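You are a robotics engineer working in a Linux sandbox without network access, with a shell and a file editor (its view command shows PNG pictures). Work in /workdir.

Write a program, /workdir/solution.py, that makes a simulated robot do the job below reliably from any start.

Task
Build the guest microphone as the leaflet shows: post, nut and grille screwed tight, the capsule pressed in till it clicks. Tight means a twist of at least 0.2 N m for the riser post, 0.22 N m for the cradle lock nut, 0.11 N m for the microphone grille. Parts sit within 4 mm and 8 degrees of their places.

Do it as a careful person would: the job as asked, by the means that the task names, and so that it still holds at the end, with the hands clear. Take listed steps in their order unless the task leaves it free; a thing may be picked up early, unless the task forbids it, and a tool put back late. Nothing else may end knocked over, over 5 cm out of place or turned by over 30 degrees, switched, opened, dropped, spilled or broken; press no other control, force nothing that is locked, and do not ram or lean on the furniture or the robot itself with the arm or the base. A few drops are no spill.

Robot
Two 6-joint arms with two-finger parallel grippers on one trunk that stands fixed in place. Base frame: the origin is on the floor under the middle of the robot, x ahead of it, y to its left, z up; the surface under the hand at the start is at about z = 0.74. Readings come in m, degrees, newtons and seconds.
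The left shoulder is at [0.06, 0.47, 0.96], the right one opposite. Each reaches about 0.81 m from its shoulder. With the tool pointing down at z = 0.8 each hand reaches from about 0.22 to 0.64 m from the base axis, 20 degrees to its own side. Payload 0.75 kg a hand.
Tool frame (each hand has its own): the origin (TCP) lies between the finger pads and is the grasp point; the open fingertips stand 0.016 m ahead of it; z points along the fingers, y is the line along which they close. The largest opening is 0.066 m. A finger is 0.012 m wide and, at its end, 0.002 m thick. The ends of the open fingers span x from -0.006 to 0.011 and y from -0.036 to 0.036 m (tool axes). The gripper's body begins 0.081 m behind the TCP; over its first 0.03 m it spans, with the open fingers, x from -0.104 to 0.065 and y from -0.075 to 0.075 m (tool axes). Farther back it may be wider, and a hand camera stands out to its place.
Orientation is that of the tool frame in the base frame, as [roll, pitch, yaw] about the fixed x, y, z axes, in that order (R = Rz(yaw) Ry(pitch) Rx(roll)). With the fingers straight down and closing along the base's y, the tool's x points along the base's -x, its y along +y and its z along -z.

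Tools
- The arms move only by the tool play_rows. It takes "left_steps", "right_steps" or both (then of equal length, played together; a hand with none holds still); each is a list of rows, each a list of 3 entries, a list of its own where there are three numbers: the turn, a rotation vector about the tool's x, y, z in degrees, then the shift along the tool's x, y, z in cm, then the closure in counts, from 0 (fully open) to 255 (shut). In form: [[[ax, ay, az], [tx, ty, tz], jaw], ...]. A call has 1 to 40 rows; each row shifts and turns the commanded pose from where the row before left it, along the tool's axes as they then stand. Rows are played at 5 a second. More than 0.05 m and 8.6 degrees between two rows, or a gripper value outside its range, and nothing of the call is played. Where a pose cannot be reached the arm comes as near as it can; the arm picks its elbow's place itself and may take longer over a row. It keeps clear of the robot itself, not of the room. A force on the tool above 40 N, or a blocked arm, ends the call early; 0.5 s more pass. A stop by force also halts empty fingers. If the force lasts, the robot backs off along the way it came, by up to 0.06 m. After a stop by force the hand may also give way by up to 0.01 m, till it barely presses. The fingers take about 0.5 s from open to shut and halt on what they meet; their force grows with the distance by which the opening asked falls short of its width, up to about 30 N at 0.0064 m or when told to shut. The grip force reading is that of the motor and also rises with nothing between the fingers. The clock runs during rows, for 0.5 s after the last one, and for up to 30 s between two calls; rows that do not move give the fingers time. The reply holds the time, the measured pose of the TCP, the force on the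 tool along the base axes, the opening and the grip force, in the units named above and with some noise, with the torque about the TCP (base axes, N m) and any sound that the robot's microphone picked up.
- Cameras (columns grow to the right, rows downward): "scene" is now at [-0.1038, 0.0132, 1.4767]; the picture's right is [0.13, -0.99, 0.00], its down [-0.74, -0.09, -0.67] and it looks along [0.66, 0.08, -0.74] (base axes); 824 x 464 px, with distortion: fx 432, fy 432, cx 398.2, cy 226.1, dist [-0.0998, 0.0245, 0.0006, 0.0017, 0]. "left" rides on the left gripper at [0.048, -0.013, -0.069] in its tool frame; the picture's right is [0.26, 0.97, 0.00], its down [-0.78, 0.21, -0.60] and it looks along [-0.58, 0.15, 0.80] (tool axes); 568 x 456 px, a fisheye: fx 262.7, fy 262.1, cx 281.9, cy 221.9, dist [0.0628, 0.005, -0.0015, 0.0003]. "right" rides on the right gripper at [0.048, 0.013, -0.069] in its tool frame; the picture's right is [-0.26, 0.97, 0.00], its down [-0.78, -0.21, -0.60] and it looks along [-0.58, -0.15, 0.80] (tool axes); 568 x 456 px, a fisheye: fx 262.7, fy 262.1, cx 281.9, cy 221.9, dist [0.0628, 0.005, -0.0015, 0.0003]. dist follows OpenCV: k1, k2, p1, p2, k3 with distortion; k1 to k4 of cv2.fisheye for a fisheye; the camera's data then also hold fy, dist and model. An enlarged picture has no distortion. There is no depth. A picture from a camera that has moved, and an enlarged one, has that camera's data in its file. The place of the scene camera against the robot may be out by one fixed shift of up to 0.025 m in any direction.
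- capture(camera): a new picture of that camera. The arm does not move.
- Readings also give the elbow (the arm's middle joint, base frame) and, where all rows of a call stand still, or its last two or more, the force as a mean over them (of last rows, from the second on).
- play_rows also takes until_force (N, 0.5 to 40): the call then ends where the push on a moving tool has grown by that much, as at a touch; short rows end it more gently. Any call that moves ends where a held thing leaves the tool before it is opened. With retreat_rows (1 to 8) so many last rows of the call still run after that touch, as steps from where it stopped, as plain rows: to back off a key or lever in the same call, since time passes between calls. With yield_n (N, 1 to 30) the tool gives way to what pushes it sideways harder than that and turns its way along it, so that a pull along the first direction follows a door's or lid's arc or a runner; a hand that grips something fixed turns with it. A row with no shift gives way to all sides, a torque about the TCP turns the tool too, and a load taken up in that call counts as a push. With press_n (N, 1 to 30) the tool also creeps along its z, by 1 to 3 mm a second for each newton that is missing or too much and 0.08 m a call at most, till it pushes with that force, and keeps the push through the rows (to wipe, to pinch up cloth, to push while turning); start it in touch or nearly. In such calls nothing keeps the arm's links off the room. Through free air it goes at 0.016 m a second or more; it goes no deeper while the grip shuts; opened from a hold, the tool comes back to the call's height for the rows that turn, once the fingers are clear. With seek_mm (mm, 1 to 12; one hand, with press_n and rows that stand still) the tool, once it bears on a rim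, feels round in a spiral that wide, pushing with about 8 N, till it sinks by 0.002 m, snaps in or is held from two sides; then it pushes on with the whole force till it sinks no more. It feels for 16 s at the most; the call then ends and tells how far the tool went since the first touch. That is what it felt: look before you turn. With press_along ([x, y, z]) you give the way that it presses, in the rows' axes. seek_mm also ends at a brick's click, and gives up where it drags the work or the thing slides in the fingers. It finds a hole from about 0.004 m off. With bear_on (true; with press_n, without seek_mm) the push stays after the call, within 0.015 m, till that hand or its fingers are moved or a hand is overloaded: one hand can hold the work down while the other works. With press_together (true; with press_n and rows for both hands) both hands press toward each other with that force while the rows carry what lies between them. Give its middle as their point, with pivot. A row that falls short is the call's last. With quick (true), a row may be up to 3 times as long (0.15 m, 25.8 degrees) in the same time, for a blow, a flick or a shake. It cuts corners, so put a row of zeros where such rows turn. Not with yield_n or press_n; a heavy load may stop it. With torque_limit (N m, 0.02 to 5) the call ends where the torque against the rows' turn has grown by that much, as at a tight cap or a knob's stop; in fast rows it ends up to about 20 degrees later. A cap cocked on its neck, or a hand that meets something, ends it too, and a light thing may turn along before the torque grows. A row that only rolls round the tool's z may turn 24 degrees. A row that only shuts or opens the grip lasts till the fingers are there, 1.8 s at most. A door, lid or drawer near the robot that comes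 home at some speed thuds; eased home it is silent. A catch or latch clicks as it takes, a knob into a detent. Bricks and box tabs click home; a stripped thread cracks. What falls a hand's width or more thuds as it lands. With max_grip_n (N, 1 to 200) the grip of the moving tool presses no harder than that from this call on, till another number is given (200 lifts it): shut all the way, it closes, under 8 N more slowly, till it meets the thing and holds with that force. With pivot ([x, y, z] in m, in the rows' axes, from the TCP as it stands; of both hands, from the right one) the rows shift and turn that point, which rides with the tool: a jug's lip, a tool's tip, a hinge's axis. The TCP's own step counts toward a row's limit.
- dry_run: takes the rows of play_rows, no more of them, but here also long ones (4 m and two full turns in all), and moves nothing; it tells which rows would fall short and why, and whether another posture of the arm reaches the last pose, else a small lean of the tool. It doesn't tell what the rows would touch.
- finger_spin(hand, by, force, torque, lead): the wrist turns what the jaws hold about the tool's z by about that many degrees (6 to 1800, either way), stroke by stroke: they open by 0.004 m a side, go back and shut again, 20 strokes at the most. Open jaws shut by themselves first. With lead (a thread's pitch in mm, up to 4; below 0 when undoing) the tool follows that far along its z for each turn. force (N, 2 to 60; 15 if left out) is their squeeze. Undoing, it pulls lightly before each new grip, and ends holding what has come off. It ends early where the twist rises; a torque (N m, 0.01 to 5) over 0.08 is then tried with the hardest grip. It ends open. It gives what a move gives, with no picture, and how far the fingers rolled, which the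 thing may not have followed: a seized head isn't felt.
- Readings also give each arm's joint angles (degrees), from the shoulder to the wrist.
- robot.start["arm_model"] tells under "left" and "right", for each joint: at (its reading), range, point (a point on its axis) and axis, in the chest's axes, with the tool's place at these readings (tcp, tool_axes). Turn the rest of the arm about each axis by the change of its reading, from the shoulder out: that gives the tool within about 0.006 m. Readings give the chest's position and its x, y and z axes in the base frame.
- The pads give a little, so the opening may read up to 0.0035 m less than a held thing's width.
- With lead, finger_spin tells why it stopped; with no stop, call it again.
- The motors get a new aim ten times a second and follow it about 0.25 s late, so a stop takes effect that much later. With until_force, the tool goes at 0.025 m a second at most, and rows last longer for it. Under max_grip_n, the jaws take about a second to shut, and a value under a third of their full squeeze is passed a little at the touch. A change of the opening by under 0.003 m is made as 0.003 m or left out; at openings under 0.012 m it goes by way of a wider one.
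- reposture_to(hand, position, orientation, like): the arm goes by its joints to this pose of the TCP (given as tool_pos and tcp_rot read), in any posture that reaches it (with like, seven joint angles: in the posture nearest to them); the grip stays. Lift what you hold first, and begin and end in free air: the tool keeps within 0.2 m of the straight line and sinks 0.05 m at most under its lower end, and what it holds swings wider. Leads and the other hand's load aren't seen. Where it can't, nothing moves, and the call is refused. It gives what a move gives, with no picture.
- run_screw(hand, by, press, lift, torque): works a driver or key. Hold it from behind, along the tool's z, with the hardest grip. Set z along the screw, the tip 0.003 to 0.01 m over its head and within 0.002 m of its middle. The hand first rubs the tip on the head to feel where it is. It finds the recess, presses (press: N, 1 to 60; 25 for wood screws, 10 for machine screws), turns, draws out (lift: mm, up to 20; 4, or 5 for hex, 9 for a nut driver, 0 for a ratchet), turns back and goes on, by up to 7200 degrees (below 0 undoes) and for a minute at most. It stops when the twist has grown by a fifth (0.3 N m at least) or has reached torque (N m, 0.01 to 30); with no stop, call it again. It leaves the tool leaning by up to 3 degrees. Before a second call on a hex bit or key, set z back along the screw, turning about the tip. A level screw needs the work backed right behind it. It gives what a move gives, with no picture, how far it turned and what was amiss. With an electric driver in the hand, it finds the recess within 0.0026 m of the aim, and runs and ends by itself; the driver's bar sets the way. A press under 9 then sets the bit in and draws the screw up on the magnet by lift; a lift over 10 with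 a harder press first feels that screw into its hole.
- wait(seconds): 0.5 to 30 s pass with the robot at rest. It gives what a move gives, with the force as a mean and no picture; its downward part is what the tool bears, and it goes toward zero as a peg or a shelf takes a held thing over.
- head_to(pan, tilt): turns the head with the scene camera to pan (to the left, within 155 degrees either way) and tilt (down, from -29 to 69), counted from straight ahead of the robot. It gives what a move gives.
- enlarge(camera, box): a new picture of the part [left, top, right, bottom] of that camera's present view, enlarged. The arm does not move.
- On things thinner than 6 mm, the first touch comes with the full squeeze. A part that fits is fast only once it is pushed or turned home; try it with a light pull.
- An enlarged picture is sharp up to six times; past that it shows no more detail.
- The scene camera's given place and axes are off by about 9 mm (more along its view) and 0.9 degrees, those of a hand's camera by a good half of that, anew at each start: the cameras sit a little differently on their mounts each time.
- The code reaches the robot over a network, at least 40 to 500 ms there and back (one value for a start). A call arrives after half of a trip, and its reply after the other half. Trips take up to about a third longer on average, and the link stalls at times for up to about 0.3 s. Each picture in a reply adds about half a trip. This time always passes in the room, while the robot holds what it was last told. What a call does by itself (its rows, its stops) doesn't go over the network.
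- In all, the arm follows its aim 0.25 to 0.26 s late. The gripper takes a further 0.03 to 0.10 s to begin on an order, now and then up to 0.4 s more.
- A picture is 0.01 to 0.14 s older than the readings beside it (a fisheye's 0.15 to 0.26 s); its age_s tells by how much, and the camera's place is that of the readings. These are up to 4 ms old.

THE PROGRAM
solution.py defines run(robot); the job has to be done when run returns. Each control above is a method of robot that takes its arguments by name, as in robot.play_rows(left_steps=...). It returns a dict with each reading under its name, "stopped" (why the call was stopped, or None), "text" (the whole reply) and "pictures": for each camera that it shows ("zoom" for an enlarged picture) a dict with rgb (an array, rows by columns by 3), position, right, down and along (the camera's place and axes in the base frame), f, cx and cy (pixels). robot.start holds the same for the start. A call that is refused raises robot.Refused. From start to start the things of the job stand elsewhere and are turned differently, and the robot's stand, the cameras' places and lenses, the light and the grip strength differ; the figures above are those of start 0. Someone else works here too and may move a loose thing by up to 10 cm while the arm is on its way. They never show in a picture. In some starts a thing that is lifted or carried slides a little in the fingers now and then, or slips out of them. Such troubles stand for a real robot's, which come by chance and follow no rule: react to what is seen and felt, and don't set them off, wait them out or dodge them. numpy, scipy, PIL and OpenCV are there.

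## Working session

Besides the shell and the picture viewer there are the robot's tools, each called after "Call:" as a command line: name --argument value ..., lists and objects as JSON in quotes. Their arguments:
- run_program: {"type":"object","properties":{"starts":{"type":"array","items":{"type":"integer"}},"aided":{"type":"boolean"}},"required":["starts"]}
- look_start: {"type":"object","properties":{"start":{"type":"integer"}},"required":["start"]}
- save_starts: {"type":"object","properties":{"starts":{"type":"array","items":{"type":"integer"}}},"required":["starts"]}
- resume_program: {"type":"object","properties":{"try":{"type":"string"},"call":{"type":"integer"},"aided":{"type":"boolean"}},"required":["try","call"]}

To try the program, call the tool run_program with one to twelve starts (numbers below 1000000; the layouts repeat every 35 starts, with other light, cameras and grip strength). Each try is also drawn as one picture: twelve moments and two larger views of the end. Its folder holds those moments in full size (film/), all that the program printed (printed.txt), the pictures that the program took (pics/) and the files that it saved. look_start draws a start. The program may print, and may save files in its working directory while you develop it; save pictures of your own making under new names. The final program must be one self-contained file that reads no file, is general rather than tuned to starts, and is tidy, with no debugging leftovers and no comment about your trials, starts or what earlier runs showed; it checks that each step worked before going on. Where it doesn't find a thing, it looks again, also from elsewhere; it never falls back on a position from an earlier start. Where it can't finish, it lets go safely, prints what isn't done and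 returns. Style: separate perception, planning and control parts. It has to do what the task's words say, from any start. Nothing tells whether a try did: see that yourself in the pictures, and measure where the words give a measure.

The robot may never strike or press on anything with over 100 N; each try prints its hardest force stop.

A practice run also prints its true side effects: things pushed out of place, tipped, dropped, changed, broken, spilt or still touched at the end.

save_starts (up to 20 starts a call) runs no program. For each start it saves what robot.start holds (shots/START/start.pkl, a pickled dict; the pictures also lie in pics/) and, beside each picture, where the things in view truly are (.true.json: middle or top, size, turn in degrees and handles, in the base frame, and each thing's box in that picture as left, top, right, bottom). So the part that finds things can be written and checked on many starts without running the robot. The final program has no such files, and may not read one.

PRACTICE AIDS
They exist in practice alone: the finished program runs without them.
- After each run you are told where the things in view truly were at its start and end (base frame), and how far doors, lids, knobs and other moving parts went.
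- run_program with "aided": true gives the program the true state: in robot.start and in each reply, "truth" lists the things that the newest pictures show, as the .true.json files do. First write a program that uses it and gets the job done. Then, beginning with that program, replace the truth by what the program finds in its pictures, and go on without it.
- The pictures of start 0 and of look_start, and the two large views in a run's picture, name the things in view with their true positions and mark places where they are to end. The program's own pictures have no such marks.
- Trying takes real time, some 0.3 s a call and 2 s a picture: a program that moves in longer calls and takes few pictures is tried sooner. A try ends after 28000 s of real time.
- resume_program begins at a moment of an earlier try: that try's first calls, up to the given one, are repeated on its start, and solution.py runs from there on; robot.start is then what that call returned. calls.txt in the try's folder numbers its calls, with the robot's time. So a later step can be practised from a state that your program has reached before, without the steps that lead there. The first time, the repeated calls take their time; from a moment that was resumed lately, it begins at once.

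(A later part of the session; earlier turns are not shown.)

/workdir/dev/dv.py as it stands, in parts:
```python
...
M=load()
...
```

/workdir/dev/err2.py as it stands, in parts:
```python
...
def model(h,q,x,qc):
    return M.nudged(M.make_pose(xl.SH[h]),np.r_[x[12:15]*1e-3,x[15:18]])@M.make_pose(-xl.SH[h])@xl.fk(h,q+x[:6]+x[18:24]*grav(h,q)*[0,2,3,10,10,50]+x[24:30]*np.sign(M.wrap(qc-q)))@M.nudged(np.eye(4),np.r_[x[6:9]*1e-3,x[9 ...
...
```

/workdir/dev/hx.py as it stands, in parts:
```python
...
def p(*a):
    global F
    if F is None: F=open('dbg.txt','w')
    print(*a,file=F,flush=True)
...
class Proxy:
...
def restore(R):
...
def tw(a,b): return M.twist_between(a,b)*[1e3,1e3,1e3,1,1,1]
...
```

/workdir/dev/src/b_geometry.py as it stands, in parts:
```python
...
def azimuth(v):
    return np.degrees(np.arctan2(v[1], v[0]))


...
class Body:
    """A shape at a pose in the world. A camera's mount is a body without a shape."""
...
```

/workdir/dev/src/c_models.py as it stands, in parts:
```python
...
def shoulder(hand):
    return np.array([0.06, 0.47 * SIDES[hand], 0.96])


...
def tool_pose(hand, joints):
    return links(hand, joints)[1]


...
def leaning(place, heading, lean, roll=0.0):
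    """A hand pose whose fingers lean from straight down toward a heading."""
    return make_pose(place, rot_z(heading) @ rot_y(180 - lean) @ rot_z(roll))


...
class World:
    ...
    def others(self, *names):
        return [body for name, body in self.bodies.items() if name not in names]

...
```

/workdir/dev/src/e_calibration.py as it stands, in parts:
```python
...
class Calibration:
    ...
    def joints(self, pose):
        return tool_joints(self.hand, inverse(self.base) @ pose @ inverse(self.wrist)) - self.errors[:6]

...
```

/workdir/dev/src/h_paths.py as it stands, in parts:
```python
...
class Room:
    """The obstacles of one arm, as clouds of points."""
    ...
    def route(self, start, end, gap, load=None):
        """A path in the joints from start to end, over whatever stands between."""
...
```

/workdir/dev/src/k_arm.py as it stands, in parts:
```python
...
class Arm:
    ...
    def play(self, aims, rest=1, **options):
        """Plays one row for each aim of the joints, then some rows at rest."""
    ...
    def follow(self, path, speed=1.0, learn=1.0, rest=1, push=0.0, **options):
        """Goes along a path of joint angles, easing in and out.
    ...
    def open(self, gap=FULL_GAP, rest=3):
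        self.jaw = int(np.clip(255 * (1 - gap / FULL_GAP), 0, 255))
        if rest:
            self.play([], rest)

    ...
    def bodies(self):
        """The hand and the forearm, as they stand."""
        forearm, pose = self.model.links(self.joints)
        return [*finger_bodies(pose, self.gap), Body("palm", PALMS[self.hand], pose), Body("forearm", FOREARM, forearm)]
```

Call:
run_program --starts '[1,2]' --aided true

```text
start 1: the program ran to its end; ended at 165 s after 129 calls; force stops 0; side effects: none; picture: runs/009_start1/film.png
truly, at the start (base frame, m): red damping washer middle [0.437, 0.155, 0.754], turned -72.0 degrees; grey shock cradle middle [0.385, 0.301, 0.759], turned -90.0 degrees; red cradle bush middle [0.575, 0.292, 0.762], turned -12.0 degrees; microphone barrel middle [0.505, -0.136, 0.809], turned -90.0 degrees; teal station flag middle [0.351, -0.199, 0.766], turned 57.0 degrees; yellow marker ring middle [0.358, -0.409, 0.755], turned -116.0 degrees; foam windscreen middle [0.644, 0.12, 0.772], turned -108.0 degrees; riser post middle [0.573, 0.202, 0.761], turned -12.0 degrees; cradle lock nut middle [0.453, 0.212, 0.756], turned -151.0 degrees; microphone capsule middle [0.396, -0.055, 0.762], turned -3.0 degrees; microphone grille middle [0.481, -0.363, 0.774], turned -2.0 degrees; beige parts board middle [0.465, -0.015, 0.76], turned -90.0 degrees; cast microphone foot middle [0.505, -0.015, 0.772], turned -90.0 degrees
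truly, at the end (base frame, m): red damping washer middle [0.437, 0.155, 0.754], turned -72.0 degrees; grey shock cradle middle [0.385, 0.301, 0.759], turned -90.0 degrees; red cradle bush middle [0.575, 0.292, 0.762], turned -12.0 degrees; microphone barrel middle [0.505, -0.136, 0.809], turned -90.0 degrees; teal station flag middle [0.351, -0.199, 0.766], turned 57.0 degrees; yellow marker ring middle [0.358, -0.409, 0.755], turned -116.0 degrees; foam windscreen middle [0.644, 0.12, 0.772], turned -108.0 degrees; riser post middle [0.573, 0.202, 0.761], turned -12.0 degrees; cradle lock nut middle [0.453, 0.212, 0.756], turned -151.0 degrees; microphone capsule middle [0.396, -0.055, 0.762], turned -3.0 degrees; microphone grille middle [0.481, -0.363, 0.774], turned -2.0 degrees
ck calibrated 129

start 2: the program ran to its end; ended at 170 s after 129 calls; force stops 0; side effects: none; picture: runs/009_start2/film.png
truly, at the start (base frame, m): red damping washer middle [0.386, 0.233, 0.754], turned 65.0 degrees; grey shock cradle middle [0.405, 0.351, 0.759], turned -70.0 degrees; red cradle bush middle [0.509, 0.328, 0.762], turned 77.0 degrees; microphone barrel middle [0.474, -0.32, 0.809], turned -165.0 degrees; teal station flag middle [0.398, -0.353, 0.766], turned -2.0 degrees; yellow marker ring middle [0.298, -0.179, 0.755], turned 128.0 degrees; foam windscreen middle [0.551, 0.188, 0.776], turned -144.0 degrees; riser post middle [0.345, 0.172, 0.761], turned 168.0 degrees; cradle lock nut middle [0.419, 0.179, 0.756], turned 39.0 degrees; microphone capsule middle [0.399, -0.189, 0.761], turned 87.0 degrees; microphone grille middle [0.489, -0.093, 0.774], turned -148.0 degrees; beige parts board middle [0.415, 0.035, 0.76],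 turned -90.0 degrees; cast microphone foot middle [0.455, 0.035, 0.772], turned -90.0 degrees
truly, at the end (base frame, m): red damping washer middle [0.386, 0.233, 0.754], turned 65.0 degrees; grey shock cradle middle [0.405, 0.351, 0.759], turned -70.0 degrees; red cradle bush middle [0.509, 0.328, 0.762], turned 77.0 degrees; microphone barrel middle [0.474, -0.32, 0.809], turned -165.0 degrees; teal station flag middle [0.398, -0.353, 0.766], turned -2.0 degrees; yellow marker ring middle [0.298, -0.179, 0.755], turned 128.0 degrees; foam windscreen middle [0.551, 0.188, 0.776], turned -144.0 degrees; riser post middle [0.345, 0.172, 0.761], turned 168.0 degrees; cradle lock nut middle [0.419, 0.179, 0.756], turned 39.0 degrees; microphone capsule middle [0.399, -0.189, 0.761], turned 87.0 degrees; microphone grille middle [0.489, -0.093, 0.774], turned -148.0 degrees; teal t-shirt middle [0.619, -0.534, 0.776], its own corners (two of the hem, then the upper outer ends) [[0.695, -0.537, 0.741], [0.612, -0.563, 0.741], [0.592, -0.445, 0.75], [0.674, -0.6, 0.741]], the middle of its top edge [0.536, -0.476, 0.742], 17% lying open
ck calibrated 129
```

```bash
cd /workdir; grep -v travel runs/009_start1/dbg.txt | cut -c1-220; grep travel runs/009_start1/dbg.txt | head -12;  grep -A30 -m1 camera runs/009_start2/dbg.txt | grep -v travel | cut -c1-220
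```

```text
board 0.8003816298181253
washer 0.88 [0.4 0.4 0. ]
cradle 0.87 [-0.2  0.  -0.1]
bush 0.9 [0.6 0.4 0. ]
barrel 0.86 [0.1 0.1 0. ]
flag 0.9 [-0.1  0.2 -0. ]
ring 0.9 [ 0.4 -0.5  0. ]
windscreen 0.92 [-0.6 -0.2  0.3]
post 0.53 [-0.9 -0.9  0.6]
nut 0.83 [0.3 0.3 0. ]
capsule 0.82 [-0.7  0.1  0.1]
grille 0.82 [-0.  0. -0.]
camera 0.9094221006982303 [ 47.8 -13.1 -69.1]
locate 0.73 [-12.59   1.23  -2.24   1.12  -1.83  -3.05] res [-0.05  0.   -0.03  0.   -0.01 -0.  ] 1.2
locate 0.73 [ 1.16  0.34 -0.8   0.31 -0.41  0.21] res [-0.12 -0.08 -0.1  -0.   -0.05  0.02] 0.8
locate 0.73 [-0.28 -0.58  0.74  0.27 -0.1   0.05] res [-0.07 -0.04  0.09  0.02 -0.01 -0.  ] 0.1
locate 0.7 [-0.17  0.42  0.39  0.07  0.05  0.1 ] res [-0.09  0.08  0.18  0.02  0.01  0.  ] 0.9
locate 0.74 [-0.43 -0.04 -0.36 -0.   -0.05  0.  ] res [-0.23  0.01 -0.27  0.   -0.05 -0.  ] 0.1
locate 0.75 [ 0.12  0.59  0.13 -0.11  0.12 -0.04] res [ 0.06  0.21  0.08 -0.04  0.05 -0.02] 0.1
[ -0.59   0.11  -0.13   1.76  -0.8    1.81 -14.88   0.92  -0.6    0.21  -0.15  -0.05   0.11   0.19   0.47  -0.08   0.07   0.07]
fine [0, 0, 0] [ 2.5 -0.7  3.2] [-0.2 -0.7  0.3] [-0.5 -0.9 -0.3] [-0.3  0.2 -1.6] [-1.   1.  -2.4]
fine [0.002, -0.001, 0] [-0.5  0.9  1.3] [-0.3 -1.   0.7] [ 1.9 -0.7  1.7] [-0.5  0.4 -3.2] [-1.   0.9 -3.4]
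fine [0, 0.0005, -0.003] [ 1.9 -0.4  0. ] [-0.2  0.3 -1.2]
fine [0, 0, -0.006] [0.2 0.8 2.1] [-0.3 -0.3  2.4]
fine [0, 0, 0.004] [-0.2 -0.7 -4.6] [ 0.3  0.  -1.5] [-0.9 -0.9  0.6] [-0.9  1.  -0.3] [0.6 0.7 1.3]
fine [0, 0, 0] [-0.3  2.2  0.4] [-0.8  2.1 -1.7] [-0.3  0.2 -1.6] [-1.2 -1.2 -0.2] [-0.1 -0.3  0.4]
fine [0.002, -0.001, 0] [-0.8  1.7 -0.3] [0.9 0.8 0.9] [ 0.3 -0.5  0.2] [ 0.9 -1.7 -0.4] [1.3 0.3 0.3]
fine [0, 0.0005, -0.003] [-0.1  0.3  0.3] [-1.  -0.8  0.4]
fine [0, 0, -0.006] [-0.4  0.1 -0.1] [-0.2  0.1 -0.2]
fine [0, 0, 0.004] [ 0.1  0.  -1.7] [ 0.1  0.8 -0.6] [0.7 0.3 1.3] [ 0.2 -1.   1.1] [ 0.  -1.   0.9]
camera 0.9257872923691853 [ 48.4  14.4 -73.1]
locate 0.82 [-9.89 -0.12 -0.32 -1.32  0.72  1.51] res [-0.  0. -0. -0. -0.  0.] 1.0
locate 0.78 [ 1.4  -1.08 -0.83 -0.3  -0.16 -0.24] res [ 0.09 -0.04 -0.04 -0.01  0.03 -0.01] 0.9
locate 0.84 [-0.32 -0.69 -0.46  0.19 -0.14  0.05] res [-0.13 -0.17 -0.08  0.03 -0.04  0.04] 0.6
locate 0.73 [ 0.32  0.16  0.49  0.12 -0.07  0.15] res [ 0.08 -0.06  0.16 -0.   -0.01 -0.  ] 0.1
locate 0.83 [ 0.52 -0.34 -0.03 -0.02 -0.    0.05] res [ 0.16 -0.15 -0.03  0.01 -0.    0.02] 0.0
locate 0.75 [-0.07  0.12  0.01  0.02 -0.02  0.  ] res [-0.03  0.02  0.01  0.01 -0.01 -0.  ] 0.1
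[ 0.1   0.1   0.14  0.04  1.14 -1.37 -6.91  1.66  0.16 -0.34 -0.24  0.01  0.19  0.03  0.2   0.12 -0.01 -0.05]
fine [0, 0, 0] [1.  0.5 1.2] [-0.1  1.4  0.7] [-0.7  1.5  0.3] [-0.6 -0.4 -2. ] [-0.1 -1.1 -1.7]
fine [0.002, -0.001, 0] [-0.1 -0.9 -0.1] [-0.9  0.3  0.4] [-0.7  0.4  0.5] [ 2.4 -0.9 -0.7] [-0.1  1.5 -0.6]
fine [0, 0.0005, -0.003] [ 1.3 -0.7 -0.1] [-0.3 -0.3 -1.6]
fine [0, 0, -0.006] [0.1 0.7 1.1] [-0.9  1.1  0.4]
fine [0, 0, 0.004] [-1.2 -1.6 -5.7] [ 0.4 -0.3  1.3] [ 1.1 -0.1  2.4] [0.  0.9 1.9] [ 0.5 -0.3  1.3]
fine [0, 0, 0] [-0.4 -0.2  1. ] [-0.1 -0.3  0.1] [ 0.1 -0.4 -0.3] [ 0.2 -0.6 -0.4] [ 0.5 -0.1 -0.2]
fine [0.002, -0.001, 0] [-0.9 -0.1 -0.4] [-0.9  0.2 -0.7] [0.8 0.2 0.1] [0.8 0.1 0.2] [-0.1  0.4  1.3]
fine [0, 0.0005, -0.003] [ 1.  -0.5  1.6] [-0.8 -0.1 -2.1]
fine [0, 0, -0.006] [-1.1  0.7  0.4] [ 0.4  0.3 -1. ]
fine [0, 0, 0.004] [-0.5 -0.6 -0.9] [ 0.9 -0.9  0.8] [-0.4  1.   1. ] [-0.3  0.5  0.6] [ 0.6 -0.4 -0.8]
== checkpoint calibrated call 129 t 165.2
travel left [-38.  17.  88.  -0.  75.   0.] plan 0.01 miss [ 1.06  3.32 -5.76  0.62  0.78  0.25] bias [-0.27 -1.05 -0.43 -0.58 -0.16  0.17]
travel left [-40.  25.  83.  -2.  43.  -0.] plan 0.01 miss [-0.75 -0.65  0.36  0.14 -0.23 -0.15] bias [-0.08 -0.97 -0.52 -0.95 -0.07  0.34]
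travel left [-32.  11.  99.  -2.  71.  69.] plan 0.01 miss [ 2.06 -3.    3.07 -0.49 -0.41 -0.08] bias [ 0.02 -0.99  0.14 -0.74 -0.09  0.3 ]
travel left [-35.  24.  86. -39.  44.  59.] plan 0.0 miss [-1.28  4.59 -2.55  0.77  0.16 -0.05] bias [-0.18 -0.67 -0.55 -1.41 -0.29  0.41]
travel left [-39.  21.  89.  27.  45. -55.] plan 0.01 miss [-0.05 -3.06 -2.36 -0.49  0.49 -0.21] bias [-0.18 -1.1  -0.17 -0.43 -0.1  -0.15]
travel left [-39.  20.  83.  -2.  67. -60.] plan 0.0 miss [-2.37 -0.5  -2.49  0.58 -0.04 -0.09] bias [ 0.26 -1.14 -0.55 -1.01 -0.    0.35]
travel left [-44.  32.  73.  -4.  31.   1.] plan 0.01 miss [2.16 3.38 0.8  0.09 0.4  0.52] bias [-0.1  -1.06 -0.37 -0.96 -0.61  0.58]
travel left [-31.   7. 100.  -2.  64.  -0.] plan 0.02 miss [ 1.43 -5.4   7.61 -1.24 -1.14 -0.19] bias [ 0.25 -0.89  0.18 -0.94  0.09  0.57]
travel left [-10. -18. 107.  -2.  92. -13.] plan 0.01 miss [ 0.37 -2.24  4.64 -0.34 -0.79 -0.26] bias [ 0.38 -0.45  0.55 -0.76 -0.13  0.29]
travel right [38. 17. 88.  0. 75. -0.] plan 0.01 miss [-3.62  2.36 -4.08 -0.98  0.11  0.15] bias [-0.05  0.1  -0.61  0.07  0.14 -0.01]
travel right [41. 23. 85.  1. 40.  0.] plan 0.0 miss [ 0.28 -0.68 -0.65 -0.22  0.31  0.01] bias [ 0.06 -0.07 -0.34 -0.07 -0.35  0.17]
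travel right [ 32.   9. 102.   0.  68.  70.] plan 0.01 miss [ 2.39  2.07  1.    0.41 -0.74  0.24] bias [-0.04 -0.04 -0.19 -0.02  0.3   0.3 ]
camera 0.886627770624121 [ 44.3  -9.  -65.7]
locate 0.78 [ 2.92 22.81  1.21  5.15  0.12 -5.72] res [ 0.    0.    0.    0.01 -0.   -0.01] 1.1
locate 0.8 [ 0.05 -1.07 -0.09  0.14 -0.18 -0.01] res [-0.23 -0.23  0.01  0.03 -0.05  0.02] 0.7
locate 0.76 [ 0.35 -0.07 -0.72  0.2   0.04 -0.02] res [ 0.11  0.01 -0.08  0.03  0.02 -0.01] 0.2
locate 0.77 [-0.41  0.1   0.59 -0.01 -0.08  0.03] res [-0.31  0.08  0.28  0.01 -0.04  0.03] 0.1
locate 0.89 [-0.49  0.55 -0.59 -0.03 -0.02 -0.01] res [-0.26  0.25 -0.4  -0.02 -0.05 -0.01] 0.1
locate 0.76 [ 0.34 -0.1   0.06  0.03  0.04  0.01] res [ 0.1  -0.03  0.01  0.01  0.02  0.  ] 0.1
[-1.05 -0.13  0.54  4.07  2.63  3.42  6.24 12.74  0.23  0.15 -0.06 -0.09  0.33  0.2   0.22 -0.    0.16  0.14]
fine [0, 0, 0] [ 1.7 -1.5  3.9] [-0.  -1.4 -0.1] [-0.3  1.6 -1.8] [ 0.  -0.3 -0.3] [ 1.  -0.1  0.1]
fine [0.002, -0.001, 0] [-2.   0.5 -1.2] [0.1 0.7 0.3] [0.3 0.6 0.2] [-0.4 -0.7  0.4] [2.2 0.5 0.8]
fine [0, 0.0005, -0.003] [ 0.4 -1.1 -1.9] [-0.9 -0.5 -3.8]
fine [0, 0, -0.006] [-1.   0.  -0.6] [0.5 0.6 0.6]
fine [0, 0, 0.004] [-0.3  0.9 -4. ] [-0.   0.2 -0.1] [-0.  -0.5  1.3] [-0.4 -0.6 -0.2] [-0.5  0.8 -0.4]
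fine [0, 0, 0] [-0.4  0.2  1.2] [-0.5  0.3  0.7] [-0.6  0.3 -1.1] [ 0.3 -0.2 -0.8] [-0.   0.2 -0.7]
fine [0.002, -0.001, 0] [-1.5  1.1 -0.3] [-0.2 -0.1 -0.1] [-0.1 -0.2 -0. ] [ 0.4 -0.5 -0.7] [ 0.5 -0.4  1.1]
fine [0, 0.0005, -0.003] [ 1.7 -0.8  1.2] [ 0.3  0.3 -0.3]
fine [0, 0, -0.006] [0.2 0.3 1.1] [-1.4  1.8 -2.2]
fine [0, 0, 0.004] [-0.1  0.5 -2.1] [-0.1 -0.1 -0.3] [ 0.1 -0.3  0.2] [-0.1 -0.   1.3] [ 0.9 -0.9  1.4]
camera 0.8517983372403958 [ 43.6   8.5 -74.7]
locate 0.71 [-2.63 12.8   2.46  0.05  2.69 -1.56] res [ 0.03  0.01  0.01  0.    0.01 -0.  ] 1.0
locate 0.72 [ 1.13 -0.3  -0.98 -0.16 -0.24 -0.15] res [ 0.03 -0.01 -0.29  0.04 -0.04  0.01] 0.6
```

```bash
cd /workdir; cat > dev/ex.py <<'E'
from hx import *
globals().update({k:v for k,v in M.__dict__.items() if not k.startswith('__')})
def room_of(S,arm,*skip):
    other=[b for a in S.arms.values() if a is not arm for b in a.bodies()]
    return Room(S.world,arm,[b for b in S.world.others(*skip) if b is not arm.held]+other)
def travel(S,arm,pose):
    load=Body('load',arm.held.shape,arm.in_hand) if arm.held else None
    path=room_of(S,arm).route(arm.joints,arm.model.joints(pose),arm.gap,load)
    arm.follow(path,rest=2); p('travel',arm.hand,path[-1].round(0),'miss',tw(pose,arm.pose))
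E
cat > solution.py <<'E'
import sys; sys.path.insert(0,'/workdir/dev')
from ex import *
def run(robot):
    R=Proxy(robot); S=restore(R); a=S.arms['right']; L=[]
    pos=np.array([.48,-.02,.95]); travel(S,a,leaning(pos,azimuth(pos-shoulder('right')),45))
    def rec(tag): L.append((tag,a.aim.copy(),a.joints.copy(),a.tool.copy(),R.last['right_joint angles'],R.last['time_s']))
    for i in range(6): a.play([],1); rec('still')
    for i in range(8): a.play([a.aim+1e-4*(-1)**i],0); rec('tiny')
    for j,st in ((0,.04),(2,.07),(4,.1),(3,.15),(1,.1)):
        for d in [1]*12+[-1]*14+[1]*8:
            a.play([a.aim+np.eye(6)[j]*st*d],1); rec(j)
    for i in range(6): a.play([],3); rec('still')
    pickle.dump(L,open('L.pkl','wb'))
E
```

```text
(no output)
```

Call:
resume_program --try "009_start1" --call 129

```text
start 1: the program ran to its end; ended at 356 s after 191 calls; force stops 0; side effects: none; picture: runs/010_start1/film.png
truly, at the start (base frame, m): red damping washer middle [0.437, 0.155, 0.754], turned -72.0 degrees; grey shock cradle middle [0.385, 0.301, 0.759], turned -90.0 degrees; red cradle bush middle [0.575, 0.292, 0.762], turned -12.0 degrees; microphone barrel middle [0.505, -0.136, 0.809], turned -90.0 degrees; teal station flag middle [0.351, -0.199, 0.766], turned 57.0 degrees; yellow marker ring middle [0.358, -0.409, 0.755], turned -116.0 degrees; foam windscreen middle [0.644, 0.12, 0.772], turned -108.0 degrees; riser post middle [0.573, 0.202, 0.761], turned -12.0 degrees; cradle lock nut middle [0.453, 0.212, 0.756], turned -151.0 degrees; microphone capsule middle [0.396, -0.055, 0.762], turned -3.0 degrees; microphone grille middle [0.481, -0.363, 0.774], turned -2.0 degrees; beige parts board middle [0.465, -0.015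, 0.76], turned -90.0 degrees; cast microphone foot middle [0.505, -0.015, 0.772], turned -90.0 degrees
truly, at the end (base frame, m): red damping washer middle [0.437, 0.155, 0.754], turned -72.0 degrees; grey shock cradle middle [0.385, 0.301, 0.759], turned -90.0 degrees; red cradle bush middle [0.575, 0.292, 0.762], turned -12.0 degrees; microphone barrel middle [0.505, -0.136, 0.809], turned -90.0 degrees; teal station flag middle [0.351, -0.199, 0.766], turned 57.0 degrees; yellow marker ring middle [0.358, -0.409, 0.755], turned -116.0 degrees; foam windscreen middle [0.644, 0.12, 0.772], turned -108.0 degrees; riser post middle [0.573, 0.202, 0.761], turned -12.0 degrees; cradle lock nut middle [0.453, 0.212, 0.756], turned -151.0 degrees; microphone capsule middle [0.396, -0.055, 0.762], turned -3.0 degrees; microphone grille middle [0.481, -0.363, 0.774], turned -2.0 degrees; cast microphone foot middle [0.505, -0.015, 0.772], turned -90.0 degrees; beige parts board middle [0.465, -0.015, 0.76], turned -90.0 degrees
```

```bash
cd /workdir/dev; export OPENBLAS_NUM_THREADS=1; head -3 ../runs/010_start1/dbg.txt; cat > t5.py <<'E'
from dv import *
L=pickle.load(open('../runs/010_start1/L.pkl','rb'))
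A=np.array([l[1] for l in L]); Q=np.array([l[2] for l in L]); P=np.array([l[3][:3,3] for l in L]); PA=np.array([M.tool_pose('right',a)[:3,3] for a in A])
im=np.full((9*110,1560,3),255,np.uint8); x=np.arange(len(L))*8
for j in range(9):
    a,q,s=(A[:,j],Q[:,j],[90,40,60,30,45,45][j]) if j<6 else (PA[:,j-6]*1e3,P[:,j-6]*1e3,6)
    y0=j*110+75
    for v,c in ((a-a[0],(255,0,0)),(q-q[0],(0,0,255))):
        cv2.polylines(im,[(np.c_[x,y0-v*s]*8).astype(np.int32)],0,c,1,cv2.LINE_AA,3)
        for u in zip(x,y0-v*s): cv2.circle(im,tuple(map(int,u)),1,c,-1)
    cv2.putText(im,f'{j} row={110/s:.2f}',(0,j*110+14),0,.4,(0,0,0))
cv2.imwrite('v/a.png',im)
E
python t5.py
```

```text
restored /workdir/runs/009_start1/ck_129_165.2.pkl 0.36055512754637464
travel right [46. 28. 81.  2. 24. -1.] miss [-5.34  4.25 -6.8  -0.72  0.58  0.28]
```

View /workdir/dev/v/a.png

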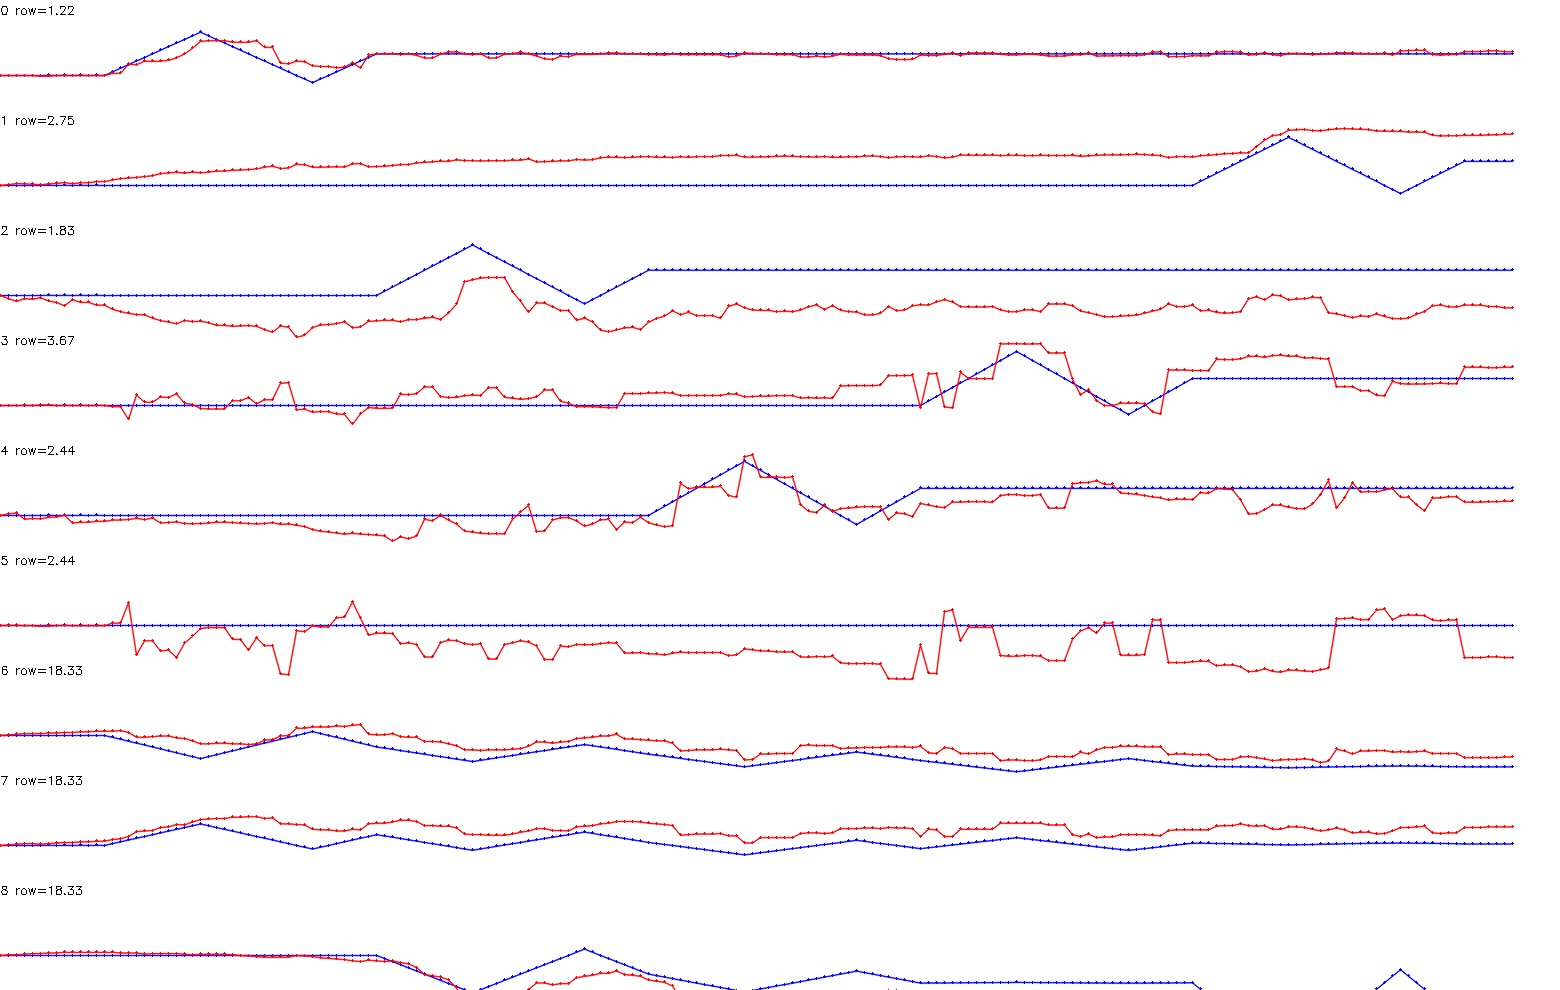

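```bash
cd /workdir/dev; export OPENBLAS_NUM_THREADS=1; cat > t5.py <<'E'
from dv import *
np.set_printoptions(precision=2,suppress=True,linewidth=220)
L=pickle.load(open('../runs/010_start1/L.pkl','rb'))
e=lambda T:M.Rotation.from_matrix(T[:3,:3]).as_euler('xyz',degrees=True)
for l in L[12:48:1]+L[82:130]:
    T=M.tool_pose('right',l[1]); print(l[0],(T[:3,3]*1e3-[480,-20,950]).round(1),e(T),'|',(l[3][:3,3]*1e3-[480,-20,950]).round(1),e(l[3]),np.array(l[4])[[0,1,3,4,5,6]])
E
python t5.py | sed 's/  */ /g'
```

```text
tiny [8.3 8.3 1.1] [ 177.99 46.17 -135.03] | [6.8 6.4 2.6] [ 178. 46. -135.2] [46.7 29.3 80.4 1.5 24.4 0. ]
tiny [8.3 8.3 1.1] [ 177.99 46.17 -135.03] | [6.8 6.4 2.6] [ 178. 46. -135.2] [46.7 29.3 80.4 1.5 24.4 0. ]
0 [8. 8.6 1.1] [ 177.99 46.17 -134.99] | [6.8 6.7 2.6] [ 178. 46. -135.2] [46.7 29.3 80.3 1.5 24.3 0. ]
0 [7.6 8.9 1.1] [ 177.99 46.17 -134.95] | [6.9 6.8 2.5] [ 178. 46. -135.2] [46.7 29.4 80.3 1.4 24.3 0. ]
0 [7.3 9.2 1.1] [ 177.99 46.17 -134.91] | [6.6 7.2 2.5] [ 178.1 46. -135.2] [46.8 29.4 80.3 1.3 24.3 0.1]
0 [7. 9.5 1.1] [ 177.99 46.17 -134.87] | [5.8 8. 2.5] [ 178.2 46. -134.6] [46.8 29.4 80.3 1.7 24.3 -0.6]
0 [6.7 9.8 1.1] [ 177.99 46.17 -134.83] | [5.8 8.1 2.3] [ 178.2 46. -134.7] [46.8 29.4 80.3 1.8 24.3 -0.6]
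0 [ 6.3 10.1 1.1] [ 177.99 46.17 -134.79] | [5.9 8.2 2.4] [ 178.2 46. -134.7] [46.8 29.4 80.2 1.8 24.3 -0.6]
0 [ 6. 10.4 1.1] [ 177.99 46.17 -134.75] | [6. 8.7 2.4] [ 178.2 46.1 -134.6] [46.9 29.5 80.2 1.7 24.3 -0.6]
0 [ 5.7 10.7 1.1] [ 177.99 46.17 -134.71] | [6. 8.8 2.4] [ 178.2 46.1 -134.6] [46.9 29.5 80.2 1.7 24.3 -0.6]
0 [ 5.4 11. 1.1] [ 177.99 46.17 -134.67] | [5.7 9.2 2.4] [ 178.2 46.1 -134.5] [47. 29.5 80.2 1.6 24.3 -0.5]
0 [ 5.1 11.3 1.1] [ 177.99 46.17 -134.63] | [5.6 9.1 2.3] [ 178.3 46.1 -134.5] [47. 29.5 80.1 1.6 24.3 -0.5]
0 [ 4.7 11.6 1.1] [ 177.99 46.17 -134.59] | [5.2 9.6 2.2] [ 178.2 46.1 -134.6] [47. 29.5 80.1 1.5 24.3 -0.3]
0 [ 4.4 11.9 1.1] [ 177.99 46.17 -134.55] | [ 4.7 10. 2.3] [ 178.2 46.1 -134.6] [47.1 29.5 80.1 1.4 24.3 -0.1]
0 [ 4.7 11.6 1.1] [ 177.99 46.17 -134.59] | [ 4.7 10.1 2.3] [ 178.2 46.1 -134.6] [47.1 29.5 80.1 1.4 24.3 -0.1]
0 [ 5.1 11.3 1.1] [ 177.99 46.17 -134.63] | [ 4.8 10.2 2.3] [ 178.2 46.1 -134.6] [47.1 29.6 80.1 1.4 24.3 -0.1]
0 [ 5.4 11. 1.1] [ 177.99 46.17 -134.67] | [ 4.8 10.2 2.3] [ 178.2 46.1 -134.6] [47.1 29.6 80.1 1.4 24.3 -0.1]
0 [ 5.7 10.7 1.1] [ 177.99 46.17 -134.71] | [ 4.7 10.4 2.2] [ 178.1 46.1 -134.6] [47.1 29.6 80.1 1.5 24.3 -0.2]
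0 [ 6. 10.4 1.1] [ 177.99 46.17 -134.75] | [ 4.7 10.4 2.1] [ 178.1 46.1 -134.6] [47.1 29.6 80.1 1.5 24.3 -0.2]
0 [ 6.3 10.1 1.1] [ 177.99 46.17 -134.79] | [ 4.6 10.5 2. ] [ 178.2 46.1 -134.4] [47.1 29.6 80.1 1.7 24.2 -0.5]
0 [6.7 9.8 1.1] [ 177.99 46.17 -134.83] | [ 4.7 10.5 1.9] [ 178.2 46.1 -134.5] [47.1 29.6 80.1 1.7 24.2 -0.5]
0 [7. 9.5 1.1] [ 177.99 46.17 -134.87] | [ 5.3 10.2 1.8] [ 178.2 46.1 -134.5] [47. 29.6 80.1 1.8 24.2 -0.7]
0 [7.3 9.2 1.1] [ 177.99 46.17 -134.91] | [ 5.4 10.3 1.8] [ 178.2 46.1 -134.5] [47. 29.6 80. 1.8 24.3 -0.7]
0 [7.6 8.9 1.1] [ 177.99 46.17 -134.95] | [6. 9.3 1.8] [ 178.1 46.1 -134.5] [46.9 29.6 80. 2. 24.3 -0.9]
0 [8. 8.6 1.1] [ 177.99 46.17 -134.99] | [6.1 9.3 1.8] [ 178.1 46.1 -134.5] [46.9 29.7 80. 2. 24.3 -0.9]
0 [8.3 8.3 1.1] [ 177.99 46.17 -135.03] | [7.3 9.2 2.1] [ 178.3 46.2 -134.7] [46.9 29.7 80. 1.4 24.1 -0.2]
0 [8.6 8. 1.1] [ 177.99 46.17 -135.07] | [7.3 9.1 2. ] [ 178.3 46.2 -134.7] [46.9 29.7 80. 1.4 24.1 -0.2]
0 [8.9 7.7 1.1] [ 177.99 46.17 -135.11] | [7.5 8.4 1.9] [ 178.3 46.2 -134.8] [46.8 29.7 80. 1.4 24.1 -0.2]
0 [8.6 8. 1.1] [ 177.99 46.17 -135.07] | [7.5 8.3 1.7] [ 178.3 46.2 -134.8] [46.8 29.7 80. 1.4 24.1 -0.2]
0 [8.3 8.3 1.1] [ 177.99 46.17 -135.03] | [7.5 8.3 1.6] [ 178.3 46.2 -134.8] [46.8 29.7 80. 1.4 24.1 -0.2]
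0 [8. 8.6 1.1] [ 177.99 46.17 -134.99] | [7.7 8.1 1.5] [ 178.2 46.2 -135. ] [46.8 29.7 80. 1.2 24.1 0.1]
0 [7.6 8.9 1.1] [ 177.99 46.17 -134.95] | [7.6 8.1 1.4] [ 178.2 46.2 -135. ] [46.8 29.7 80. 1.2 24.1 0.1]
0 [7.3 9.2 1.1] [ 177.99 46.17 -134.91] | [7.8 8.4 1.2] [ 178.3 46.2 -135. ] [46.8 29.7 80.1 1.2 24.1 0.1]
0 [7. 9.5 1.1] [ 177.99 46.17 -134.87] | [7.9 8.3 1.1] [ 178.2 46.2 -135. ] [46.8 29.7 80.1 1.1 24.1 0.3]
0 [6.7 9.8 1.1] [ 177.99 46.17 -134.83] | [6.3 9.3 1.3] [ 178.3 46.2 -134.6] [46.9 29.7 80. 1.4 24.1 -0.2]
0 [ 6.3 10.1 1.1] [ 177.99 46.17 -134.79] | [6.2 9.4 1.2] [ 178.3 46.2 -134.6] [47. 29.7 80. 1.4 24.1 -0.3]
4 [ 5. 8.6 -2.3] [ 178.01 45.65 -134.78] | [ 5.2 9.3 -2.2] [ 178.1 45.7 -134.6] [47. 29.9 80.2 1.9 24.3 -0.7]
4 [ 4.8 8.5 -2.5] [ 178.01 45.55 -134.77] | [ 5.2 9.2 -2.4] [ 178.1 45.7 -134.6] [47. 29.9 80.2 1.9 24.3 -0.7]
4 [ 4.6 8.3 -2.8] [ 178.02 45.45 -134.77] | [ 4.8 9. -3. ] [ 178.1 45.6 -134.6] [47. 29.9 80.3 1.9 24.2 -0.7]
4 [ 4.4 8.1 -3. ] [ 178.02 45.35 -134.76] | [ 3.5 7.4 -5.1] [ 178.2 44.7 -134.5] [47. 29.9 80.3 1.9 25.1 -0.7]
4 [ 4.3 7.9 -3.2] [ 178.02 45.25 -134.76] | [ 3.6 7.5 -4.9] [ 178.2 44.8 -134.5] [47. 29.9 80.3 1.9 25.1 -0.7]
4 [ 4.1 7.8 -3.5] [ 178.02 45.15 -134.75] | [ 3.7 7.6 -4.8] [ 178.2 44.8 -134.5] [47. 29.9 80.2 1.9 25.1 -0.7]
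4 [ 3.9 7.6 -3.7] [ 178.03 45.05 -134.75] | [ 3.7 7.6 -4.8] [ 178.2 44.8 -134.5] [47. 29.9 80.2 1.9 25.1 -0.7]
4 [ 3.7 7.4 -4. ] [ 178.03 44.95 -134.74] | [ 3.7 7.6 -4.8] [ 178.2 44.8 -134.5] [47. 29.9 80.2 1.9 25.1 -0.7]
4 [ 3.6 7.2 -4.2] [ 178.03 44.85 -134.74] | [ 3.8 7.7 -4.8] [ 178.2 44.8 -134.5] [47. 29.9 80.2 1.9 25. -0.7]
4 [ 3.4 7.1 -4.5] [ 178.03 44.75 -134.73] | [ 3.7 7.3 -5.8] [ 178.2 44.8 -134.5] [47. 29.9 80.4 1.9 24.8 -0.7]
4 [ 3.2 6.9 -4.7] [ 178.04 44.65 -134.73] | [ 3.6 7.3 -6. ] [ 178.2 44.8 -134.5] [47. 29.9 80.5 1.9 24.8 -0.7]
4 [ 3. 6.7 -5. ] [ 178.04 44.55 -134.72] | [ 2. 6.1 -7.3] [ 178.2 44. -134.5] [47. 29.9 80.3 1.9 25.8 -0.7]
4 [ 3.2 6.9 -4.7] [ 178.04 44.65 -134.73] | [ 2.1 6.1 -7.1] [ 178.2 44. -134.5] [47. 29.9 80.3 1.9 25.8 -0.7]
4 [ 3.4 7.1 -4.5] [ 178.03 44.75 -134.73] | [ 3. 7. -5.9] [ 178.2 44.5 -134.5] [47. 29.9 80.3 1.9 25.3 -0.7]
4 [ 3.6 7.2 -4.2] [ 178.03 44.85 -134.74] | [ 3. 7. -5.9] [ 178.2 44.5 -134.5] [47. 29.9 80.3 1.9 25.3 -0.7]
4 [ 3.7 7.4 -4. ] [ 178.03 44.95 -134.74] | [ 3.1 7. -5.9] [ 178.2 44.5 -134.5] [47. 29.9 80.3 1.9 25.3 -0.7]
4 [ 3.9 7.6 -3.7] [ 178.03 45.05 -134.75] | [ 3.1 7. -6. ] [ 178.2 44.5 -134.5] [47. 29.9 80.3 1.8 25.3 -0.7]
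4 [ 4.1 7.8 -3.5] [ 178.02 45.15 -134.75] | [ 3.1 7. -5.9] [ 178.2 44.5 -134.5] [47. 29.9 80.3 1.8 25.3 -0.7]
4 [ 4.3 7.9 -3.2] [ 178.02 45.25 -134.76] | [ 4.4 7.7 -4.5] [ 178.4 45.1 -134.3] [47. 29.9 80.3 1.7 24.7 -0.7]
4 [ 4.4 8.1 -3. ] [ 178.02 45.35 -134.76] | [ 4.5 7.8 -4.5] [ 178.4 45.2 -134.3] [47. 29.9 80.3 1.7 24.6 -0.7]
4 [ 4.6 8.3 -2.8] [ 178.02 45.45 -134.77] | [ 4.4 7.8 -4.6] [ 178.4 45.2 -134.3] [47. 29.9 80.3 1.7 24.6 -0.7]
4 [ 4.8 8.5 -2.5] [ 178.01 45.55 -134.77] | [ 4.4 7.7 -4.6] [ 178.4 45.1 -134.3] [47. 29.9 80.3 1.7 24.6 -0.7]
4 [ 5. 8.6 -2.3] [ 178.01 45.65 -134.78] | [ 4.4 7.8 -4.5] [ 178.4 45.2 -134.3] [47. 29.9 80.3 1.7 24.6 -0.7]
4 [ 5.1 8.8 -2. ] [ 178.01 45.75 -134.78] | [ 3.9 8.5 -4.1] [ 178. 45.2 -134.6] [47. 29.9 80.3 2.3 24.6 -1. ]
4 [ 5.3 9. -1.8] [ 178. 45.85 -134.79] | [ 4. 8.5 -4.1] [ 178. 45.2 -134.6] [47. 29.9 80.3 2.3 24.6 -1. ]
4 [ 5.5 9.1 -1.5] [ 178. 45.95 -134.79] | [ 4. 8.5 -4. ] [ 178. 45.2 -134.6] [47. 29.9 80.3 2.3 24.6 -1. ]
4 [ 5.3 9. -1.8] [ 178. 45.85 -134.79] | [ 4.1 8.6 -4. ] [ 178. 45.2 -134.6] [47. 29.9 80.3 2.3 24.5 -1. ]
4 [ 5.1 8.8 -2. ] [ 178.01 45.75 -134.78] | [ 4.1 8.6 -4. ] [ 178. 45.2 -134.6] [47. 29.9 80.3 2.3 24.5 -1. ]
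4 [ 5. 8.6 -2.3] [ 178.01 45.65 -134.78] | [ 4.1 8.5 -4. ] [ 178. 45.2 -134.6] [46.9 29.9 80.3 2.3 24.5 -1. ]
4 [ 4.8 8.5 -2.5] [ 178.01 45.55 -134.77] | [ 4.2 8.7 -3.8] [ 177.9 45.4 -134.6] [46.9 29.9 80.4 2.3 24.4 -1. ]
4 [ 4.6 8.3 -2.8] [ 178.02 45.45 -134.77] | [ 4.2 8.6 -3.9] [ 177.9 45.3 -134.6] [46.9 29.9 80.4 2.3 24.4 -1. ]
4 [ 4.4 8.1 -3. ] [ 178.02 45.35 -134.76] | [ 4.2 8.6 -4. ] [ 177.9 45.3 -134.6] [46.9 29.9 80.4 2.3 24.4 -1. ]
4 [ 4.3 7.9 -3.2] [ 178.02 45.25 -134.76] | [ 4.1 8.5 -4.3] [ 177.9 45.3 -134.6] [46.9 29.9 80.4 2.3 24.4 -1. ]
4 [ 4.1 7.8 -3.5] [ 178.02 45.15 -134.75] | [ 4.3 7.2 -5.1] [ 178.6 45. -134.2] [46.9 29.9 80.4 1.5 24.7 -0.6]
3 [ 3.9 7.9 -3.5] [ 177.82 45.15 -134.94] | [ 3.2 8.4 -5.3] [ 177.7 45. -134.8] [46.9 29.9 80.4 2.6 24.7 -1.2]
3 [ 3.8 8.1 -3.5] [ 177.62 45.14 -135.14] | [ 3.1 8.3 -5.4] [ 177.7 45. -134.8] [46.9 29.9 80.4 2.6 24.7 -1.2]
3 [ 3.6 8.2 -3.5] [ 177.42 45.14 -135.33] | [ 4.1 7.2 -5.3] [ 177.8 45. -135.3] [46.9 29.9 80.4 1.5 24.7 0.2]
3 [ 3.5 8.4 -3.5] [ 177.23 45.13 -135.52] | [ 3.9 7.2 -5.5] [ 177.8 44.9 -135.3] [47. 29.9 80.4 1.5 24.8 0.2]
3 [ 3.3 8.5 -3.5] [ 177.03 45.13 -135.72] | [ 3.1 8.4 -5.5] [ 176.9 44.9 -135.9] [47. 29.9 80.4 2.5 24.8 -0.3]
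3 [ 3.2 8.7 -3.4] [ 176.83 45.12 -135.91] | [ 3.1 8.4 -5.4] [ 176.9 44.9 -136. ] [47. 29.9 80.4 2.6 24.8 -0.3]
3 [ 3. 8.8 -3.4] [ 176.63 45.11 -136.1 ] | [ 3.1 8.4 -5.4] [ 176.9 44.9 -136. ] [47. 29.9 80.4 2.6 24.8 -0.3]
3 [ 2.8 9. -3.4] [ 176.43 45.1 -136.3 ] | [ 3.1 8.4 -5.4] [ 176.9 44.9 -136. ] [47. 29.9 80.4 2.6 24.8 -0.3]
3 [ 2.7 9.1 -3.4] [ 176.23 45.1 -136.49] | [ 3.1 8.4 -5.5] [ 176.9 44.9 -136. ] [47. 29.9 80.4 2.6 24.8 -0.3]
3 [ 2.5 9.3 -3.4] [ 176.03 45.09 -136.68] | [ 1.9 9.4 -5.2] [ 176. 44.8 -136.6] [47. 29.9 80.4 3.6 24.8 -0.8]
3 [ 2.4 9.4 -3.4] [ 175.83 45.08 -136.87] | [ 2. 9.4 -5.1] [ 176. 44.8 -136.6] [47. 29.9 80.4 3.6 24.8 -0.8]
3 [ 2.2 9.6 -3.4] [ 175.63 45.07 -137.07] | [ 2. 9.4 -5.1] [ 176. 44.8 -136.6] [47. 29.9 80.4 3.6 24.8 -0.8]
3 [ 2.4 9.4 -3.4] [ 175.83 45.08 -136.87] | [ 1.9 9.4 -5.2] [ 176. 44.8 -136.6] [47. 29.9 80.4 3.6 24.8 -0.8]
3 [ 2.5 9.3 -3.4] [ 176.03 45.09 -136.68] | [ 1.9 9.4 -5.2] [ 176. 44.8 -136.6] [47. 29.9 80.4 3.6 24.8 -0.8]
```

```bash
cd /workdir; cat > solution.py <<'E'
import sys; sys.path.insert(0,'/workdir/dev')
from ex import *
def run(robot):
    R=Proxy(robot); S=restore(R); a=S.arms['right']; L=[]
    pos=np.array([.48,-.02,.95]); travel(S,a,leaning(pos,azimuth(pos-shoulder('right')),45))
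    def rec(tag): L.append((tag,a.aim.copy(),a.joints.copy(),a.tool.copy(),R.last['right_joint angles'],R.last['time_s']))
    a0=a.aim.copy(); E=np.eye(6)
    for tag,w,o in (('plain',None,{}),('spin3',E[5]*3,{}),('spin8',E[5]*7.4,{}),('sh.5',-E[1]*.5,{}),('sh1',-E[1]*1,{}),('quick',-E[1]*1,dict(quick=True))):
        for i in range(14):
            aim=a0+np.array([.05,0,.08,.12,.1,0])*(i if i<7 else 14-i)
            a.play([aim] if w is None else [aim+w,aim],1,**o); rec(tag)
    for i in range(10): a.play([a0-E[1],a0],1); rec('same')
    pickle.dump(L,open('L.pkl','wb'))
E
cat > dev/t5.py <<'E'
from dv import *
import sys
np.set_printoptions(precision=2,suppress=True,linewidth=220)
L=pickle.load(open(sys.argv[1]+'/L.pkl','rb'))
for tag in dict.fromkeys(l[0] for l in L):
    D=np.array([l[2]-l[1] for l in L if l[0]==tag]); P=np.array([l[3][:3,3]-M.tool_pose('right',l[1])[:3,3] for l in L if l[0]==tag])*1e3
    print(tag,'std',D.std(0),P.std(0),'dstd',np.diff(P,axis=0).std(0),'dt',np.diff([l[5] for l in L if l[0]==tag]).mean().round(2))
    for j in (0,2,3,4): print('   ',j,D[:,j])
E
```

```text
(no output)
```

Call:
resume_program --try "009_start1" --call 129

```text
start 1: the program ran to its end; ended at 279 s after 95 calls; force stops 0; side effects: none; picture: runs/011_start1/film.png
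truly, at the start (base frame, m): red damping washer middle [0.437, 0.155, 0.754], turned -72.0 degrees; grey shock cradle middle [0.385, 0.301, 0.759], turned -90.0 degrees; red cradle bush middle [0.575, 0.292, 0.762], turned -12.0 degrees; microphone barrel middle [0.505, -0.136, 0.809], turned -90.0 degrees; teal station flag middle [0.351, -0.199, 0.766], turned 57.0 degrees; yellow marker ring middle [0.358, -0.409, 0.755], turned -116.0 degrees; foam windscreen middle [0.644, 0.12, 0.772], turned -108.0 degrees; riser post middle [0.573, 0.202, 0.761], turned -12.0 degrees; cradle lock nut middle [0.453, 0.212, 0.756], turned -151.0 degrees; microphone capsule middle [0.396, -0.055, 0.762], turned -3.0 degrees; microphone grille middle [0.481, -0.363, 0.774], turned -2.0 degrees; beige parts board middle [0.465, -0.015, 0.76], turned -90.0 degrees; cast microphone foot middle [0.505, -0.015, 0.772], turned -90.0 degrees
truly, at the end (base frame, m): red damping washer middle [0.437, 0.155, 0.754], turned -72.0 degrees; grey shock cradle middle [0.385, 0.301, 0.759], turned -90.0 degrees; red cradle bush middle [0.575, 0.292, 0.762], turned -12.0 degrees; microphone barrel middle [0.505, -0.136, 0.809], turned -90.0 degrees; teal station flag middle [0.351, -0.199, 0.766], turned 57.0 degrees; yellow marker ring middle [0.358, -0.409, 0.755], turned -116.0 degrees; foam windscreen middle [0.644, 0.12, 0.772], turned -108.0 degrees; riser post middle [0.573, 0.202, 0.761], turned -12.0 degrees; cradle lock nut middle [0.453, 0.212, 0.756], turned -151.0 degrees; microphone capsule middle [0.396, -0.055, 0.762], turned -3.0 degrees; microphone grille middle [0.481, -0.363, 0.774], turned -2.0 degrees; cast microphone foot middle [0.505, -0.015, 0.772], turned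 -90.0 degrees; beige parts board middle [0.465, -0.015, 0.76], turned -90.0 degrees
```

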